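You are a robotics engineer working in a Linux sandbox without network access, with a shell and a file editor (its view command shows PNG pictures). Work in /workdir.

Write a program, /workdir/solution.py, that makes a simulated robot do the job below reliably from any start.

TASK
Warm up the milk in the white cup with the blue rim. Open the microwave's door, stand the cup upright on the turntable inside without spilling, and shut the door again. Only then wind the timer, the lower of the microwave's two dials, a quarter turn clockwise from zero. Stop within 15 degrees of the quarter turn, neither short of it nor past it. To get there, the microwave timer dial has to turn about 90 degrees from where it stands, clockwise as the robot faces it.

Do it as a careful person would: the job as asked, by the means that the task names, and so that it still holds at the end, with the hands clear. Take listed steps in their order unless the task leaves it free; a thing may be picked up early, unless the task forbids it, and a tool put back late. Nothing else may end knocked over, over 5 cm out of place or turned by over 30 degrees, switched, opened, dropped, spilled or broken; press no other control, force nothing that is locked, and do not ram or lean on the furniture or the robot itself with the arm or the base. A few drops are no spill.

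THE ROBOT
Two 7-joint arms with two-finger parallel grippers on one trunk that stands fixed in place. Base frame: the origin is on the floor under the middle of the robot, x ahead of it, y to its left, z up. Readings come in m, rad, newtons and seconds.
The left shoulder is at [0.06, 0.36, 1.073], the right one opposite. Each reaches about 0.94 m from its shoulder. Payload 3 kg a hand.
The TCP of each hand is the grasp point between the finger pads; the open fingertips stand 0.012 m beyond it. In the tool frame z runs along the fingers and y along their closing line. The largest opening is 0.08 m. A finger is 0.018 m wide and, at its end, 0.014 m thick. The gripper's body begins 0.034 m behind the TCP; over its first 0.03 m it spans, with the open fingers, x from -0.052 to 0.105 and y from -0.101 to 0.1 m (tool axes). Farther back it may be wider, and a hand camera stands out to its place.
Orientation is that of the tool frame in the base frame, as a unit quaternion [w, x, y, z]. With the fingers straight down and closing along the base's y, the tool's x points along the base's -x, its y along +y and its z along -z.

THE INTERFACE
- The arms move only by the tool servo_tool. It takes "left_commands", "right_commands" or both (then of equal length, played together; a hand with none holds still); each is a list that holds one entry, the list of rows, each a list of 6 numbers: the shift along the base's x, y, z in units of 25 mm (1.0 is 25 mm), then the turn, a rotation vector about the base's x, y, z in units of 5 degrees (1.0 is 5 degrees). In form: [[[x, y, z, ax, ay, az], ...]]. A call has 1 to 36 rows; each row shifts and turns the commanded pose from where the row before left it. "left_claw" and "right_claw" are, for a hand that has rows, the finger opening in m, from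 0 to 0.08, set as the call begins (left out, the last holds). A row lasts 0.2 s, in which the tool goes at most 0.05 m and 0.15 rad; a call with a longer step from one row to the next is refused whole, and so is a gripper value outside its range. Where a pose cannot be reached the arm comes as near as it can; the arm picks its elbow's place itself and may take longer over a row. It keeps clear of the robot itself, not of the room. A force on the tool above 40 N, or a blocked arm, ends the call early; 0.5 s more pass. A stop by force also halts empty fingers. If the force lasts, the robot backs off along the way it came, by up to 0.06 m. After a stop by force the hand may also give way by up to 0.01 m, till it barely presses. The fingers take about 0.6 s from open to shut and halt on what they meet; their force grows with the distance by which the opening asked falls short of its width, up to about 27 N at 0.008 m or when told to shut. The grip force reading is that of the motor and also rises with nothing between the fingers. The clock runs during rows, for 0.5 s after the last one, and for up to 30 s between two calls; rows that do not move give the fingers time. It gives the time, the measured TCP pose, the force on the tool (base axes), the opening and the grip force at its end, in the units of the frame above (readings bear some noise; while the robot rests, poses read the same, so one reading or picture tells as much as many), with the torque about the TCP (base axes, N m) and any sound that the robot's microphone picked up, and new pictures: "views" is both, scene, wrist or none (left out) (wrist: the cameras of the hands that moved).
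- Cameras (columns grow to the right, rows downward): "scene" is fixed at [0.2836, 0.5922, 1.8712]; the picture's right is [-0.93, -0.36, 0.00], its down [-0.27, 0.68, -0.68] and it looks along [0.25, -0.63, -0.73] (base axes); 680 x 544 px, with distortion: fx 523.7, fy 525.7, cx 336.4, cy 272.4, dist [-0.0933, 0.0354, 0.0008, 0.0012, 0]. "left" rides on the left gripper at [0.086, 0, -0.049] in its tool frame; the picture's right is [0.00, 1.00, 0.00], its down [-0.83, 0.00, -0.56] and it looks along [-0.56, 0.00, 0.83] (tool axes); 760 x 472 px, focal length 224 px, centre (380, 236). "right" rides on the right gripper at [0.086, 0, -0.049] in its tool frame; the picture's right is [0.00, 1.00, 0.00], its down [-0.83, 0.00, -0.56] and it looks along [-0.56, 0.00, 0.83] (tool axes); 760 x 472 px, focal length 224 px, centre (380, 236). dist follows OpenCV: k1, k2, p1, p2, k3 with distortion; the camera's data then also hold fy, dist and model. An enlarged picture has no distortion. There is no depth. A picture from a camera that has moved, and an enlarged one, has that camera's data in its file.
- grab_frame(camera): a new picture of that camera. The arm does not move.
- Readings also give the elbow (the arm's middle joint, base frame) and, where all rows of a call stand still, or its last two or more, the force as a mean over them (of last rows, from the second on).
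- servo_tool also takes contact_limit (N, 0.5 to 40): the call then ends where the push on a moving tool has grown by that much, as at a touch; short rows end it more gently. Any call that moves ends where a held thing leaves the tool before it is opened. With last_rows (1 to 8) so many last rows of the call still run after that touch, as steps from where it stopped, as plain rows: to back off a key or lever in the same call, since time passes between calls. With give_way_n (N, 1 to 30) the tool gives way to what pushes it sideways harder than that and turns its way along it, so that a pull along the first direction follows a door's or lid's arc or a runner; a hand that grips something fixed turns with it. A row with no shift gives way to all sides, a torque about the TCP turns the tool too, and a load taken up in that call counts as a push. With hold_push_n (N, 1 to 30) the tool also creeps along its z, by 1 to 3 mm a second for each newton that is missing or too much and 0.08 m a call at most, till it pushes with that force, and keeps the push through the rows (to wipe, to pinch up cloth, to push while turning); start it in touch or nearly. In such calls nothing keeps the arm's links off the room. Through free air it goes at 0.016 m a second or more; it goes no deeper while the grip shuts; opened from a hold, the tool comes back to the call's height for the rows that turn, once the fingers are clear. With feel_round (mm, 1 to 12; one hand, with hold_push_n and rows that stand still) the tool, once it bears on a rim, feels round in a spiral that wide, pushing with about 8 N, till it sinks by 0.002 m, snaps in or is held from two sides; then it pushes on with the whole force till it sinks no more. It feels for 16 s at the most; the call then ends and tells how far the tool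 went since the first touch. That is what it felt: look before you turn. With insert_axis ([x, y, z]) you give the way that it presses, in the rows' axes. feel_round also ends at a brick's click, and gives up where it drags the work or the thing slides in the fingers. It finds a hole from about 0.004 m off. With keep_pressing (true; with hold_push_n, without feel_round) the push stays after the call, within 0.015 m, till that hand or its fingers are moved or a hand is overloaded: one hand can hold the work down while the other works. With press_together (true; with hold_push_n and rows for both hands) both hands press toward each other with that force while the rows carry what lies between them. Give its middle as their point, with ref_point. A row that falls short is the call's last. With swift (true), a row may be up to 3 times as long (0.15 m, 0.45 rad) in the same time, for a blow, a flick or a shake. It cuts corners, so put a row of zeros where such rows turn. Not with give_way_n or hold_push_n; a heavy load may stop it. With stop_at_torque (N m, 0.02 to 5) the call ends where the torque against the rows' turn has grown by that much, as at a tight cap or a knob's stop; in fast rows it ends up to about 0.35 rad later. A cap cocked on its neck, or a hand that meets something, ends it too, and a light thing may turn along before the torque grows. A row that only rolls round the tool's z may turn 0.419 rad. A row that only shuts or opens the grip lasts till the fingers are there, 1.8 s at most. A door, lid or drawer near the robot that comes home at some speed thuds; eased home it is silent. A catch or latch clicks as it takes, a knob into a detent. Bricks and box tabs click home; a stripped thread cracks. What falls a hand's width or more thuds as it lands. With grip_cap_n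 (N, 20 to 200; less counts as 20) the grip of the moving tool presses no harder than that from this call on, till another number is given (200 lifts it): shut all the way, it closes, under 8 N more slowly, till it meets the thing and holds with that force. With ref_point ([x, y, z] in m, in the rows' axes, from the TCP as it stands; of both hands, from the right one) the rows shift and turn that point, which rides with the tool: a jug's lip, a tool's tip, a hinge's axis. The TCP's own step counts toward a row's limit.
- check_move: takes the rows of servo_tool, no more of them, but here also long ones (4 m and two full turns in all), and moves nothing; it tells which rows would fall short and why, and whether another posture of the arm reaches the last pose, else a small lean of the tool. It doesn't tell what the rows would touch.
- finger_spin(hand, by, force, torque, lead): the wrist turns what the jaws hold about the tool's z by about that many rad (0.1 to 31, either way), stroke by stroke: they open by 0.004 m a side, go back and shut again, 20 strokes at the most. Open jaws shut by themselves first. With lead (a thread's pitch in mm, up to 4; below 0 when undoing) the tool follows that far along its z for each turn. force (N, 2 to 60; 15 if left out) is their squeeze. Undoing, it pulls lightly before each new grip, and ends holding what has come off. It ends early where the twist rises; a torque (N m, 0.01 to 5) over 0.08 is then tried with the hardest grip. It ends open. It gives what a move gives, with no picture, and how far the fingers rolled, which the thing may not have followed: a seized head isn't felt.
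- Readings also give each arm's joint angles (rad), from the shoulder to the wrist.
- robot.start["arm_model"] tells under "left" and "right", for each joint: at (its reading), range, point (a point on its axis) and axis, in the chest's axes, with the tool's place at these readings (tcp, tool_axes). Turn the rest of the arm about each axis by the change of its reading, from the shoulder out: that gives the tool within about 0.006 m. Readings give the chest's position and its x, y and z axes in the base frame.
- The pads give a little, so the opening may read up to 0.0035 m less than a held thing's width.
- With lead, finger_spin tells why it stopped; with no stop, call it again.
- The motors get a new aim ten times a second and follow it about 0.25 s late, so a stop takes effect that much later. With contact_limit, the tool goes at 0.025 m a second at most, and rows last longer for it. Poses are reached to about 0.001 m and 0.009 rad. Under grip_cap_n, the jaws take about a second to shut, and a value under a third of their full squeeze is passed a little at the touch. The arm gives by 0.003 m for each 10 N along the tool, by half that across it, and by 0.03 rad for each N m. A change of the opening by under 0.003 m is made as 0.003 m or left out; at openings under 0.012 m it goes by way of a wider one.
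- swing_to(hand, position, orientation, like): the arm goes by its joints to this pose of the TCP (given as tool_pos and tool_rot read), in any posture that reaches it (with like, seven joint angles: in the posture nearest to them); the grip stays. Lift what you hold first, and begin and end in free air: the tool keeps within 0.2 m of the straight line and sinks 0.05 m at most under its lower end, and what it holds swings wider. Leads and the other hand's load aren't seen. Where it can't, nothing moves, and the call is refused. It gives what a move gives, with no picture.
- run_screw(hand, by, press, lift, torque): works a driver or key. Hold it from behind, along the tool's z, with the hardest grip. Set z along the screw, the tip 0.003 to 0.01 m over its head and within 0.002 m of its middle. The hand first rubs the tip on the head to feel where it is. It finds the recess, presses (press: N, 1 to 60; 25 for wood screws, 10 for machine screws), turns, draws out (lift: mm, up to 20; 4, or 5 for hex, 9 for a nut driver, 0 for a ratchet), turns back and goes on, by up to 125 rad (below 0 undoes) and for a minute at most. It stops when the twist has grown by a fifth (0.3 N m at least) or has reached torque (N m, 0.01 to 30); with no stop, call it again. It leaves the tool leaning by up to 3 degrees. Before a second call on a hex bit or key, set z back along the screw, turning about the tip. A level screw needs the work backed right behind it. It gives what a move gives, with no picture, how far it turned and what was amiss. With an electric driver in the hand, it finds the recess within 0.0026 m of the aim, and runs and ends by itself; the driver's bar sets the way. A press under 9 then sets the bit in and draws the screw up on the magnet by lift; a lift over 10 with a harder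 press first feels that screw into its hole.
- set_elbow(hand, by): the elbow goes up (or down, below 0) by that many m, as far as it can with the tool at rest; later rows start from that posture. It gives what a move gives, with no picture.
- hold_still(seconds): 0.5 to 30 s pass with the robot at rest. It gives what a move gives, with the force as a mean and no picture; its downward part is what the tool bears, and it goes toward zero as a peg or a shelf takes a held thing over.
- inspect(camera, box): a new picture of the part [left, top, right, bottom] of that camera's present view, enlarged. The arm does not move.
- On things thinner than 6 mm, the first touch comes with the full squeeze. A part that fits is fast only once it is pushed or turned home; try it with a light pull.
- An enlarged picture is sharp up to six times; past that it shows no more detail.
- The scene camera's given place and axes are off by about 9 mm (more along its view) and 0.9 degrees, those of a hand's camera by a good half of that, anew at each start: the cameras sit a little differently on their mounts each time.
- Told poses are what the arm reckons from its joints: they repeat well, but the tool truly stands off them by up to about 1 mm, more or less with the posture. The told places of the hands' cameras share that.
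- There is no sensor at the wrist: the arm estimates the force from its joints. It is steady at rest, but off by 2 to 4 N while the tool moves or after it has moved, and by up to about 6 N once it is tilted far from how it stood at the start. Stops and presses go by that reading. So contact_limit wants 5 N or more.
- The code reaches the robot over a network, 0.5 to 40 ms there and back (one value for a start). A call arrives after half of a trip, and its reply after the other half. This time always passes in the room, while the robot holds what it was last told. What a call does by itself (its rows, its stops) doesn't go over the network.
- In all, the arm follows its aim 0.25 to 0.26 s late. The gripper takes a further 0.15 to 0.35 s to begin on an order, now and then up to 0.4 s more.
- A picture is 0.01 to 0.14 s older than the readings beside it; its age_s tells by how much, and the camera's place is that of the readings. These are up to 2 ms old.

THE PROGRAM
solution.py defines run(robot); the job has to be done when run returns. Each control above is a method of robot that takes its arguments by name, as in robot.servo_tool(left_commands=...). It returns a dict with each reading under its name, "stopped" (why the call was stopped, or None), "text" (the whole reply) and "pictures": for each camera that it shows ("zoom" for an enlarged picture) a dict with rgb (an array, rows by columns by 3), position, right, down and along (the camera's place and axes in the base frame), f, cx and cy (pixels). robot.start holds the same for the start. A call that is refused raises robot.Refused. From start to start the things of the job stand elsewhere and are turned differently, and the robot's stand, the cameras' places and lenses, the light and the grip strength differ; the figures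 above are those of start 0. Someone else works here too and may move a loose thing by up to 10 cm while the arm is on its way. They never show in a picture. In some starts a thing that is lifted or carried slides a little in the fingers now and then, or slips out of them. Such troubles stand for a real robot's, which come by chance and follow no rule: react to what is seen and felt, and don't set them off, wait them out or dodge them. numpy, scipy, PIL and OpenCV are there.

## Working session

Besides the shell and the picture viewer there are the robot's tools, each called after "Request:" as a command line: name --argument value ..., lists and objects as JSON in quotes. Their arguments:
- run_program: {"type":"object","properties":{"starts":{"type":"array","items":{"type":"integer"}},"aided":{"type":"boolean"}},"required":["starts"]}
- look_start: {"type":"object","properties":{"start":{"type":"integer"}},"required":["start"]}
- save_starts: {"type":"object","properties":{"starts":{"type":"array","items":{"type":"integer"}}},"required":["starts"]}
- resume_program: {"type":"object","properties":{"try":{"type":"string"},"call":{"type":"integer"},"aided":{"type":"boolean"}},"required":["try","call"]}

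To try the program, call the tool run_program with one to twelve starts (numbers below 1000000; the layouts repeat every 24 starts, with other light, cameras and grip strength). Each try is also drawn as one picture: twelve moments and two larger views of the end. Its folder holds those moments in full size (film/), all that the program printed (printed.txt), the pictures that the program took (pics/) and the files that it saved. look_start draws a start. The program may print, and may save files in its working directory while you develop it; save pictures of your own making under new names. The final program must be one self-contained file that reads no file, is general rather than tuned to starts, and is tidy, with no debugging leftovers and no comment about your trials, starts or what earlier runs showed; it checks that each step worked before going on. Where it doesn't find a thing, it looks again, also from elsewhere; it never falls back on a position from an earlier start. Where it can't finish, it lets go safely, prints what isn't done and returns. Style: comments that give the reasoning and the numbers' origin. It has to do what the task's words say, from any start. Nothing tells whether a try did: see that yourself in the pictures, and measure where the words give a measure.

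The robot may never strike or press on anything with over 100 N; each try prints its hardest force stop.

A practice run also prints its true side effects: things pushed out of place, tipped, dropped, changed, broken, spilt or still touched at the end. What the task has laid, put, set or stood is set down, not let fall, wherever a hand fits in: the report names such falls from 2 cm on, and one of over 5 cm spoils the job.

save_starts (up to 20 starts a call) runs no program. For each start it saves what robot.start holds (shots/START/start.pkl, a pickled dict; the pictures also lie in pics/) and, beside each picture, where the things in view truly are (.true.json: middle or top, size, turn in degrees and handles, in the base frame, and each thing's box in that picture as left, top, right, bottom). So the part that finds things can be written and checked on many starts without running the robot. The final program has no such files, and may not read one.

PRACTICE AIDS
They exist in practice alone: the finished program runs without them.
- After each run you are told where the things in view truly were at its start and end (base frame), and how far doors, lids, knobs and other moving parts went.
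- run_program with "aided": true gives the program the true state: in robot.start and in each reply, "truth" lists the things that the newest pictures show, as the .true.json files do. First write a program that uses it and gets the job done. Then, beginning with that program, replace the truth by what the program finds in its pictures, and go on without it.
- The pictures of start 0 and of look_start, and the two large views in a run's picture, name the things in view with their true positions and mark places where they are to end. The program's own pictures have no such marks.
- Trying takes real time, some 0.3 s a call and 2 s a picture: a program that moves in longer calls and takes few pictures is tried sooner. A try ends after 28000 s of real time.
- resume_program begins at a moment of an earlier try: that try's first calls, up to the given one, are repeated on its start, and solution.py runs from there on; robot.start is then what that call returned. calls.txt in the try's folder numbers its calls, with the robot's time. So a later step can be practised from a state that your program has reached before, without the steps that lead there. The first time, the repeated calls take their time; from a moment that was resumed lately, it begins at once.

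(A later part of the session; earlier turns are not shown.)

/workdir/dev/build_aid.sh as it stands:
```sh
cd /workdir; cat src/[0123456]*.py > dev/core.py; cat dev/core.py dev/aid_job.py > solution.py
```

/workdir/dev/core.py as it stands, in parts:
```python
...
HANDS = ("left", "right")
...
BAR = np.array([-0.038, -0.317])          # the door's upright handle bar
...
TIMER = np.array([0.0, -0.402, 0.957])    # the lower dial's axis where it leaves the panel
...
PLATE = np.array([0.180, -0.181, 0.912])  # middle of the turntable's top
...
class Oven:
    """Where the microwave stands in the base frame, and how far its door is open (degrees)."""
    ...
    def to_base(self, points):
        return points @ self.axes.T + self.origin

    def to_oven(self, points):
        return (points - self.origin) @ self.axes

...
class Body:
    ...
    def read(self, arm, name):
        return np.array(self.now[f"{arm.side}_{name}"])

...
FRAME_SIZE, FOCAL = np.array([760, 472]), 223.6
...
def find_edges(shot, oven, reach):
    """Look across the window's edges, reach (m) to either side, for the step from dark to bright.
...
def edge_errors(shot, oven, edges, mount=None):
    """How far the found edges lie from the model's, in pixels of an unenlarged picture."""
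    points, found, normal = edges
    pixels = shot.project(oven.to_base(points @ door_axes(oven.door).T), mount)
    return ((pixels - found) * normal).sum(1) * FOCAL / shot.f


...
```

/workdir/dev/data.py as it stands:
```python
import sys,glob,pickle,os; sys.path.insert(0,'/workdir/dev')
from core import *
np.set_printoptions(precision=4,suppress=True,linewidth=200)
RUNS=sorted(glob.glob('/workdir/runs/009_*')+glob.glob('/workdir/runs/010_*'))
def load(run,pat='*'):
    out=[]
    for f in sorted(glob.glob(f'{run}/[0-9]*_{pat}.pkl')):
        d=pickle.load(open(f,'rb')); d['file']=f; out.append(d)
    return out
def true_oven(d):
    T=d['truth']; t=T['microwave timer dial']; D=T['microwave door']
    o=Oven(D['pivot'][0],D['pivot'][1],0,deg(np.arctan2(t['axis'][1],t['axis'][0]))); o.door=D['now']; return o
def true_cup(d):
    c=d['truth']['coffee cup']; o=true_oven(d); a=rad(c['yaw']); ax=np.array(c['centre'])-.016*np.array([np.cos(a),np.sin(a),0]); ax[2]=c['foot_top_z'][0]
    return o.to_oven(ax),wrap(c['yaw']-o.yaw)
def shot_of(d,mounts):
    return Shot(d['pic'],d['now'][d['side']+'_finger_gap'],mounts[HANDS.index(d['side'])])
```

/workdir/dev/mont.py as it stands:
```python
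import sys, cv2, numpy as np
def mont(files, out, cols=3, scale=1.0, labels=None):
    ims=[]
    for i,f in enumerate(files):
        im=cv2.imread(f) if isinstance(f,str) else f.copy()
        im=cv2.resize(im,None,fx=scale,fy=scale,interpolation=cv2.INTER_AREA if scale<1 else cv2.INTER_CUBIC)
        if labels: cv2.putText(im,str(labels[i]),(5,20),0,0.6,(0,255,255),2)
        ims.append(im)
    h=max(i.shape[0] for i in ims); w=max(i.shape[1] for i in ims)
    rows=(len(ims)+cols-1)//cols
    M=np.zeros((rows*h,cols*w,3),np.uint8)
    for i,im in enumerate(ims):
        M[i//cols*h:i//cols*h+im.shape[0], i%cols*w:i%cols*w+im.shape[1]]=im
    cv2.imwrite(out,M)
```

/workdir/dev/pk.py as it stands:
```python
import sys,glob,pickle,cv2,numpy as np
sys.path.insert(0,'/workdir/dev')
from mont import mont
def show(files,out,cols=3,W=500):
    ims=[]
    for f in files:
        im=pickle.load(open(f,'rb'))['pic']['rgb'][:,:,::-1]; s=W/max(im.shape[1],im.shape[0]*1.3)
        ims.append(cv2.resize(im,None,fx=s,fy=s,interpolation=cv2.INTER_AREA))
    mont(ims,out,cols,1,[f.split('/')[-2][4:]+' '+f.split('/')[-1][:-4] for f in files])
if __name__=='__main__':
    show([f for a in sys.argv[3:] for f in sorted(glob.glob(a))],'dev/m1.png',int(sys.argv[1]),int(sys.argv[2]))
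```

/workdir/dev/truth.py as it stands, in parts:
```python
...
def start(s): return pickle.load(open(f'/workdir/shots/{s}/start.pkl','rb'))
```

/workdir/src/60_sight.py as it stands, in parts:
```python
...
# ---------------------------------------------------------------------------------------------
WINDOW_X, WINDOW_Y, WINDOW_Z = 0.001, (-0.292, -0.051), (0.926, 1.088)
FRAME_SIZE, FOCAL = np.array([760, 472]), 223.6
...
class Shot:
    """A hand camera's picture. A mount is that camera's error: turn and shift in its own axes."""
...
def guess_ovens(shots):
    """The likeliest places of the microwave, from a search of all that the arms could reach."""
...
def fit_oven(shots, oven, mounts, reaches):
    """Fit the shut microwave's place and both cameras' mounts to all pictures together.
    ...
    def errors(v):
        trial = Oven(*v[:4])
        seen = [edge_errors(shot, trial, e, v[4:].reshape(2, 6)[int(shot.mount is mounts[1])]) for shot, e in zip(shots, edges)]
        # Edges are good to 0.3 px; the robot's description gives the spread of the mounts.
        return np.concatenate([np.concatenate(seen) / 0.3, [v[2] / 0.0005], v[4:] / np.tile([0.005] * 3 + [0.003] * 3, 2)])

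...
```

```bash
cd /workdir; python3 - <<'E'
import re
s=open('src/60_sight.py').read()
s=s.replace("WINDOW_X, WINDOW_Y, WINDOW_Z = 0.001, (-0.292, -0.051), (0.926, 1.088)","WINDOW_X, WINDOW_Y, WINDOW_Z = 0.0005, (-0.2884, -0.0429), (0.9222, 1.0854)")
s=s.replace("np.tile([0.005] * 3 + [0.003] * 3, 2)","np.tile([0.0055] * 3 + [0.003, 0.003, 0.006], 2)")
open('src/60_sight.py','w').write(s)
E
sh dev/build_aid.sh; cat > dev/v2.py <<'E'
from data import *
M=pickle.load(open('/workdir/dev/mounts.pkl','rb'))
for name,sel in (('start zooms',[0,1]),('+1 view each',[0,1,2,4]),('all 6',[0,1,2,3,4,5]),('+bar',[0,1,2,3,4,5,6])):
  print(name); Z=[]
  for r in RUNS:
    D=load(r,'oven')+load(r,'bar')[:1]
    if len(D)<7: continue
    m=[np.zeros(6),np.zeros(6)]; S=pickle.load(open(r+'/start.pkl','rb'))
    G=guess_ovens([Shot(S['pictures'][h],.08,x) for h,x in zip(HANDS,m)])
    shots=[shot_of(D[i],m) for i in sel]; o=true_oven(D[0])
    f,sh=fit_oven(shots,G[0],m,(.02,.008,.003,.002))
    key=np.array([[*BAR,1.07],TIMER,PLATE]); e=(o.to_oven(f.to_base(key))-key)*1000
    Z.append(np.r_[e.ravel(),f.yaw-o.yaw])
    if len(sel)>=6: print(r[-8:],e.ravel().round(1),round(f.yaw-o.yaw,2),sh.round(2),(np.r_[m[0],m[1]]*1000-M[r][:12]*1000).round(1))
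  print('rms',np.sqrt((np.array(Z)**2).mean(0)).round(2))
E
python3 dev/v2.py
```

```text
start zooms
rms [5.79 3.22 0.03 5.85 3.41 0.03 5.79 4.36 0.03 0.38]
+1 view each
rms [4.82 1.64 6.35 4.69 1.57 6.35 5.07 1.38 6.35 0.23]
all 6Traceback (most recent call last):
  File "/workdir/dev/v2.py", line 14, in <module>
    if len(sel)>=6: print(r[-8:],e.ravel().round(1),round(f.yaw-o.yaw,2),sh.round(2),(np.r_[m[0],m[1]]*1000-M[r][:12]*1000).round(1))
                                                                                                            ~^^^
KeyError: '/workdir/runs/009_start1'
```

```bash
cd /workdir; sed -i 's/if len(D)<7: continue/if r not in M: continue/' dev/v2.py; python3 dev/v2.py
```

```text
start zooms
rms [5.19 3.1  0.03 5.37 3.25 0.03 4.98 4.03 0.03 0.32]
+1 view each
rms [1.71 0.87 2.2  1.7  0.81 2.2  1.83 0.79 2.2  0.19]
all 6
_start28 [ 0.9  1.  -0.3  1.1  1.1 -0.3  0.5  1.6 -0.3] 0.15 [1.   0.94 1.   0.91 1.   0.91] [ 6.3 -5.3 -1.2  2.2  2.9  0.8  2.  -3.  -2.   1.7  1.4  0.3]
_start29 [ 0.3  0.2 -0.3  0.6  0.3 -0.3 -0.1  0.9 -0.3] 0.19 [1.   0.81 1.   0.75 1.   0.85] [ 0.5  1.  -1.9 -1.   0.3  1.1  1.9  0.4 -0.7 -0.7  0.7 -0.1]
_start30 [1.7 0.2 0.5 1.9 0.2 0.5 1.6 0.5 0.5] 0.08 [0.61 0.84 1.   0.84 1.   0.75] [ 1.3 -0.9 -0.8  0.3  0.4  0.3  0.6 -1.2 -0.3  0.6  0.3  0.3]
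_start31 [0.8 0.2 0.5 1.2 0.3 0.5 0.3 1.1 0.5] 0.23 [1.   0.74 1.   0.86 1.   0.92] [ 1.   1.6 -0.7 -1.1  0.5  0.5  1.1 -0.2  0.  -0.4  0.5 -0.3]
_start33 [-0.1 -0.5 -0.6  0.1 -0.4 -0.6 -0.4  0.  -0.6] 0.14 [0.94 1.   1.   0.98 1.   0.95] [ 1.4 -0.5 -1.   0.4  0.5  0.2  1.6  0.1  0.6 -0.   0.6  0.3]
_start34 [ 1.5  1.5 -0.5  2.1  1.7 -0.5  0.7  2.8 -0.5] 0.36 [1.   0.98 1.   0.9  1.   0.94] [ 1.1 -3.1 -2.3  1.   0.2  0.6 -0.5 -0.5 -1.4  0.3  0.1  0.1]
_start39 [-0.  -0.9  0.6  0.2 -0.8  0.6 -0.4 -0.3  0.6] 0.17 [1.   0.96 1.   0.92 1.   0.75] [ 0.5 -1.1 -1.5  0.3  0.4 -0.1  1.2  0.2 -0.7 -0.1  0.7  0.4]
_start40 [ 2.6  0.6 -2.9  2.6  0.6 -2.9  2.4  0.8 -2.9] 0.05 [1.   0.79 0.7  0.92 1.   0.94] [-1.5  7.4 -0.8 -4.  -2.   0.9  1.7  3.7 -1.  -1.3  0.9  2.5]
_start41 [ 0.3 -0.3  0.1  0.3 -0.3  0.1  0.4 -0.4  0.1] -0.03 [1.   0.82 1.   0.88 1.   0.94] [ 2.6  1.3  1.4 -0.8  1.3  0.3  3.   0.7  0.5 -0.4  1.4 -0.2]
_start43 [-0.7  1.2  0.1 -0.6  1.2  0.1 -0.7  1.2  0.1] 0.01 [1.   1.   1.   0.75 1.   0.9 ] [ 2.9  3.4  0.7 -1.8  1.3 -0.   1.7 -0.5 -0.4 -0.1  0.8 -0.6]
_start44 [1.2 0.6 0.4 1.7 0.9 0.4 0.2 2.1 0.4] 0.39 [1.   1.   1.   0.88 1.   0.95] [ 0.1  1.9 -1.7 -1.2  0.   0.6  0.4 -0.1 -0.8 -0.4  0.1 -0.2]
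_start47 [-0.4 -0.6 -0.1 -0.1 -0.5 -0.1 -0.8  0.1 -0.1] 0.19 [0.92 0.75 1.   0.95 0.99 0.96] [ 1.5 -0.4 -0.6  0.   0.6  0.4  1.6 -0.8  0.   0.1  0.7  0.1]
rms [1.14 0.76 0.92 1.33 0.82 0.92 0.95 1.27 0.92 0.2 ]
+bar
_start28 [ 1.5  1.9 -0.5  1.6  2.  -0.5  1.4  2.2 -0.5] 0.06 [1.   0.94 0.86 0.91 0.75 0.91 1.  ] [-0.  -0.2 -0.2 -0.  -0.3  0.3 -1.3 -0.3 -0.9  0.1 -0.6 -0.1]
_start29 [-0.  -0.3 -0.1  0.1 -0.2 -0.1 -0.2 -0.  -0.1] 0.07 [1.   0.81 0.94 0.75 1.   0.86 1.  ] [-0.6 -0.7  0.4  0.2 -0.2 -0.3  2.8  0.2  0.4 -0.2  1.1  0.2]
_start30 [1.6 0.3 0.6 1.6 0.3 0.6 1.5 0.4 0.6] 0.02 [0.61 0.84 1.   0.84 1.   0.75 0.66] [ 1.  -0.4 -0.2  0.1  0.3  0.2  0.3  0.1  0.3 -0.   0.1  0.2]
_start31 [ 0.9 -0.3  0.5  1.2 -0.1  0.5  0.4  0.4  0.5] 0.19 [1.   0.74 1.   0.85 1.   0.89 1.  ] [ 0.1 -0.4  0.1  0.1 -0.   0.2  0.8 -0.9  0.7  0.1  0.4  0.1]
_start33 [-0.1 -0.4 -0.4  0.1 -0.3 -0.4 -0.5  0.2 -0.4] 0.16 [0.94 1.   1.   0.98 1.   0.95 1.  ] [ 0.7  0.5 -0.8 -0.1  0.3  0.2  1.1 -0.1  0.3  0.1  0.3  0.2]
_start34 [ 1.2  1.6 -0.4  1.5  1.8 -0.4  0.8  2.4 -0.4] 0.19 [1.   0.98 1.   0.89 1.   0.94 1.  ] [ 0.1 -0.8  0.4  0.2 -0.   0.3  0.6 -0.7  0.1  0.3  0.3  0.1]Traceback (most recent call last):
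  File "/workdir/dev/v2.py", line 10, in <module>
    shots=[shot_of(D[i],m) for i in sel]; o=true_oven(D[0])
                   ~^^^
IndexError: list index out of range
```

```bash
cd /workdir; cat > dev/v3.py <<'E'
from data import *
M=pickle.load(open('/workdir/dev/mounts.pkl','rb'))
def fit(shots,oven,mounts,reaches,sig,bias):
    def errors(v):
        trial=Oven(*v[:4]); seen=[]
        for shot,e in zip(shots,edges):
            h=int(shot.mount is mounts[1]); seen.append(edge_errors(shot,trial,e,v[4:16].reshape(2,6)[h])+v[16+h]*FOCAL/shot.f)
        return np.concatenate([np.concatenate(seen)/sig,[v[2]/.0005],v[4:16]/np.tile([.0055]*3+[.003,.003,.006],2),v[16:]/bias])
    b=np.zeros(2)
    for reach in reaches:
        edges=[find_edges(s,oven,reach) for s in shots]
        def loss(z):
            n=len(z)-15; c=(reach*200/sig)**2; r=np.zeros((3,len(z))); r[0]=z; r[1]=1
            t=1+z[:n]/c; r[0,:n]=c*np.log(t); r[1,:n]=1/t; r[2,:n]=-1/t**2/c; return r
        v=least_squares(errors,np.r_[oven.origin,oven.yaw,mounts[0],mounts[1],b],loss=loss,x_scale=np.r_[[1.]*3,100,[1.]*12,100,100],max_nfev=15).x
        oven,mounts[0][:],mounts[1][:],b=Oven(*v[:4]),v[4:10],v[10:16],v[16:]
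    return oven,b,errors(v)[:-15]*sig
data=[]
for r in RUNS:
    if r not in M: continue
    D=load(r,'oven')+load(r,'bar')[:1]; S=pickle.load(open(r+'/start.pkl','rb')); m=[np.zeros(6),np.zeros(6)]
    data.append((r,D,guess_ovens([Shot(S['pictures'][h],.08,x) for h,x in zip(HANDS,m)])[0]))
for sel in ([0,1,2,4],[0,1,2,3,4,5]):
 for sig,bias in ((.3,1e-4),(1,1e-4),(2,1e-4),(.3,.5),(1,.5),(2,.5)):
  Z=[];B=[]
  for r,D,g in data:
    m=[np.zeros(6),np.zeros(6)]; shots=[shot_of(D[i],m) for i in sel]; o=true_oven(D[0])
    f,b,res=fit(shots,g,m,(.02,.008,.003,.002),sig,bias)
    key=np.array([[*BAR,1.07],TIMER,PLATE]); e=(o.to_oven(f.to_base(key))-key)*1000
    Z.append(np.r_[e.ravel(),f.yaw-o.yaw,np.median(np.abs(res))]); B.append(b)
  Z=np.array(Z); print(len(sel),sig,bias,'rms',np.sqrt((Z**2).mean(0)).round(2),'mean',Z.mean(0)[[0,1,2,9]].round(2),'max',np.abs(Z[:,:9]).max().round(1))
print(np.array(B).T.round(2))
E
time python3 dev/v3.py
```

```text
4 0.3 0.0001 rms [1.06 0.9  0.26 1.21 0.87 0.26 0.92 0.9  0.26 0.18 0.07] mean [-0.03  0.48  0.12 -0.06] max 2.9
4 1 0.0001 rms [1.12 1.06 0.09 1.36 1.06 0.09 0.87 1.35 0.09 0.23 0.07] mean [0.21 0.31 0.03 0.03] max 2.8
4 2 0.0001 rms [1.06 1.28 0.07 1.45 1.29 0.07 0.76 1.77 0.07 0.33 0.12] mean [0.17 0.31 0.01 0.09] max 3.3
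4 0.3 0.5 rms [1.09 1.03 0.16 1.27 1.02 0.16 0.93 1.18 0.16 0.2  0.06] mean [ 0.02  0.5   0.06 -0.07] max 3.2
4 1 0.5 rms [1.08 1.11 0.09 1.33 1.12 0.09 0.82 1.38 0.09 0.22 0.07] mean [0.18 0.33 0.02 0.02] max 3.1
4 2 0.5 rms [1.06 1.28 0.07 1.44 1.29 0.07 0.76 1.77 0.07 0.33 0.11] mean [0.16 0.31 0.01 0.09] max 3.3
6 0.3 0.0001 rms [1.08 0.77 0.83 1.28 0.83 0.83 0.9  1.27 0.83 0.2  0.1 ] mean [ 0.67  0.25 -0.17  0.16] max 2.8
6 1 0.0001 rms [0.89 0.91 0.24 1.16 0.94 0.24 0.61 1.32 0.24 0.23 0.11] mean [0.53 0.29 0.01 0.16] max 2.8
6 2 0.0001 rms [0.79 1.06 0.12 1.12 1.08 0.12 0.52 1.48 0.12 0.26 0.14] mean [0.41 0.27 0.   0.17] max 3.0
6 0.3 0.5 rms [1.02 0.92 0.65 1.21 0.97 0.65 0.85 1.36 0.65 0.2  0.09] mean [ 0.58  0.35 -0.08  0.14] max 3.1
6 1 0.5 rms [0.89 1.   0.26 1.15 1.01 0.26 0.65 1.34 0.26 0.23 0.1 ] mean [0.52 0.32 0.02 0.15] max 3.0
6 2 0.5 rms [0.79 1.09 0.11 1.12 1.11 0.11 0.52 1.49 0.11 0.27 0.13] mean [0.41 0.27 0.01 0.17] max 3.1
[[-0.07  0.19  0.08 -0.17  0.03  0.09  0.06  0.05 -0.06  0.2   0.12  0.17]
 [ 0.34 -0.27 -0.12  0.04 -0.23  0.04  0.   -0.01  0.04 -0.02 -0.14 -0.1 ]]
real	0m31.493s
user	0m30.850s
sys	0m0.788s
```

```bash
cd /workdir; python3 dev/pk.py 3 640 'runs/010_start28/1[1-9]_*.pkl' 'runs/010_start28/2[0-3]_*.pkl'
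```

```text
(no output)
```

View /workdir/dev/m1.png

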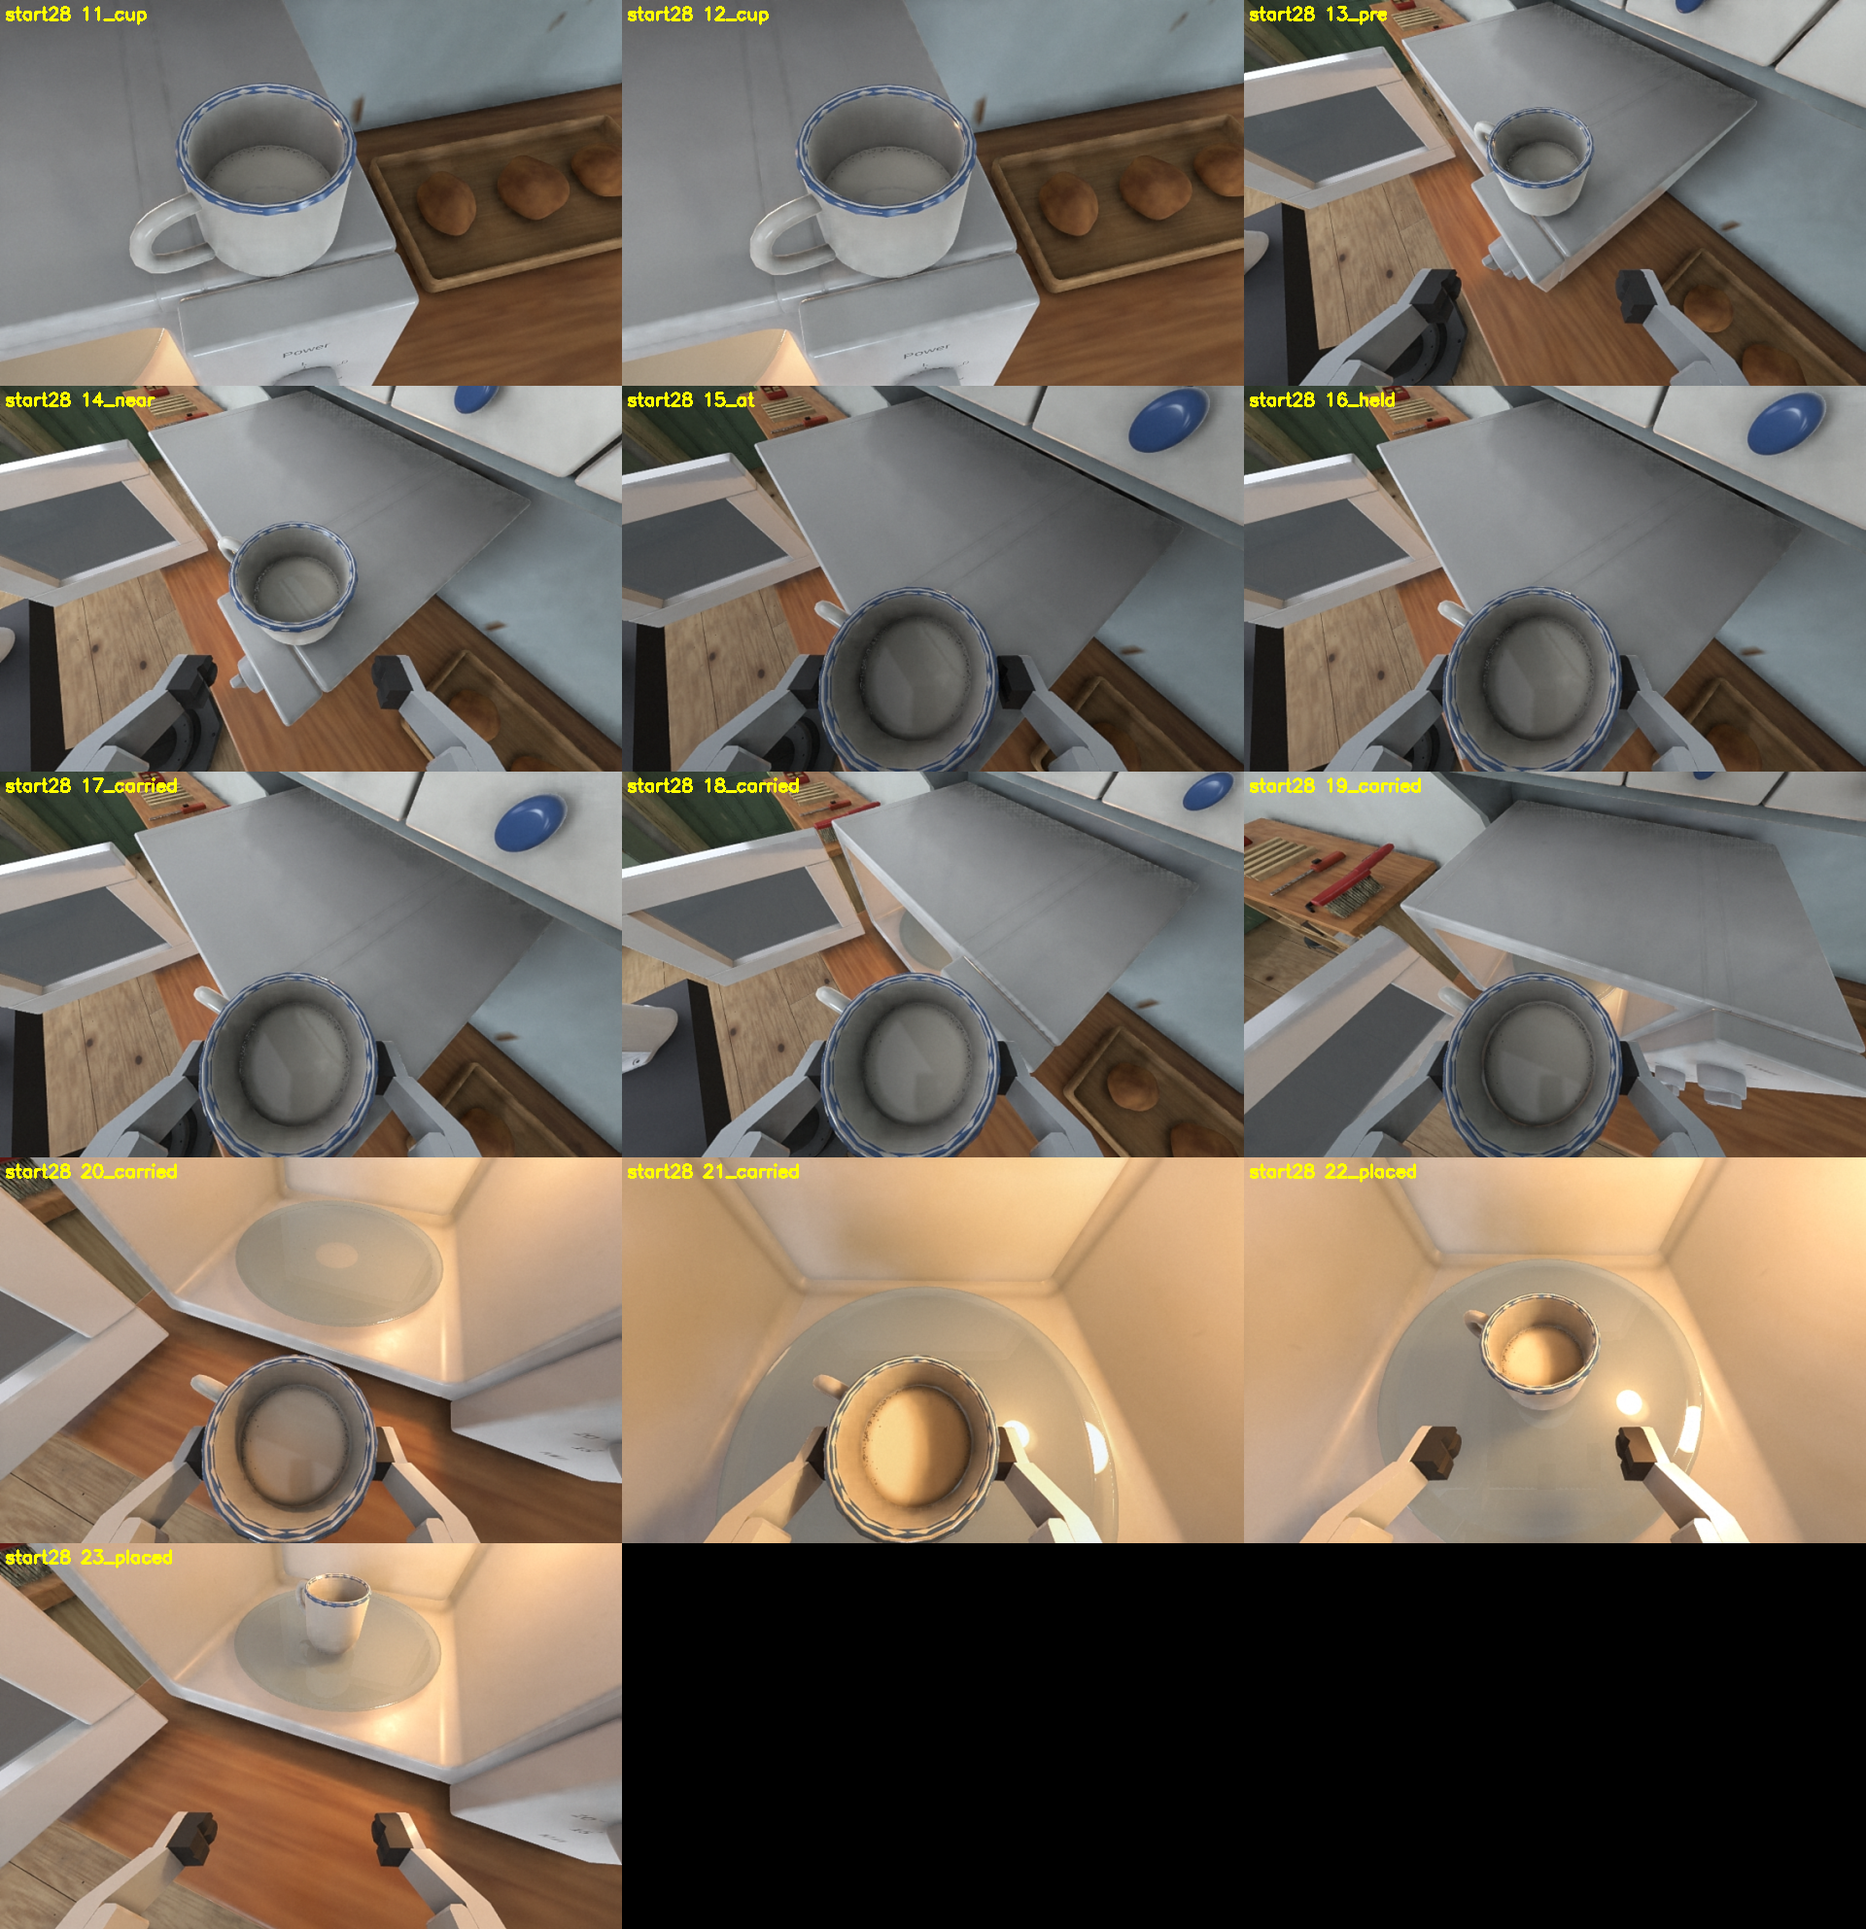

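```bash
cd /workdir; cat > dev/v4.py <<'E'
from data import *
from mont import mont
ims=[]
for f in ['010_start28/11_cup','010_start28/13_pre','010_start28/16_held','010_start28/21_carried','010_start28/22_placed','010_start28/23_placed']:
    d=pickle.load(open(f'/workdir/runs/{f}.pkl','rb')); rgb=d['pic']['rgb'].astype(np.float32)
    b=np.log(rgb[...,2]+10)-np.log(rgb[...,0]+10); b=cv2.GaussianBlur(b,(0,0),.7)
    th=b-cv2.medianBlur(np.clip(b*80+128,0,255).astype(np.uint8),31).astype(np.float32)/80+1.6
    ims+= [rgb[:,130:630,::-1].astype(np.uint8),cv2.cvtColor(np.clip(th*300+60,0,255).astype(np.uint8)[:,130:630],cv2.COLOR_GRAY2BGR)]
mont(ims,'/workdir/dev/m1.png',4,1,['']*12)
E
python3 dev/v4.py
```

```text
(no output)
```

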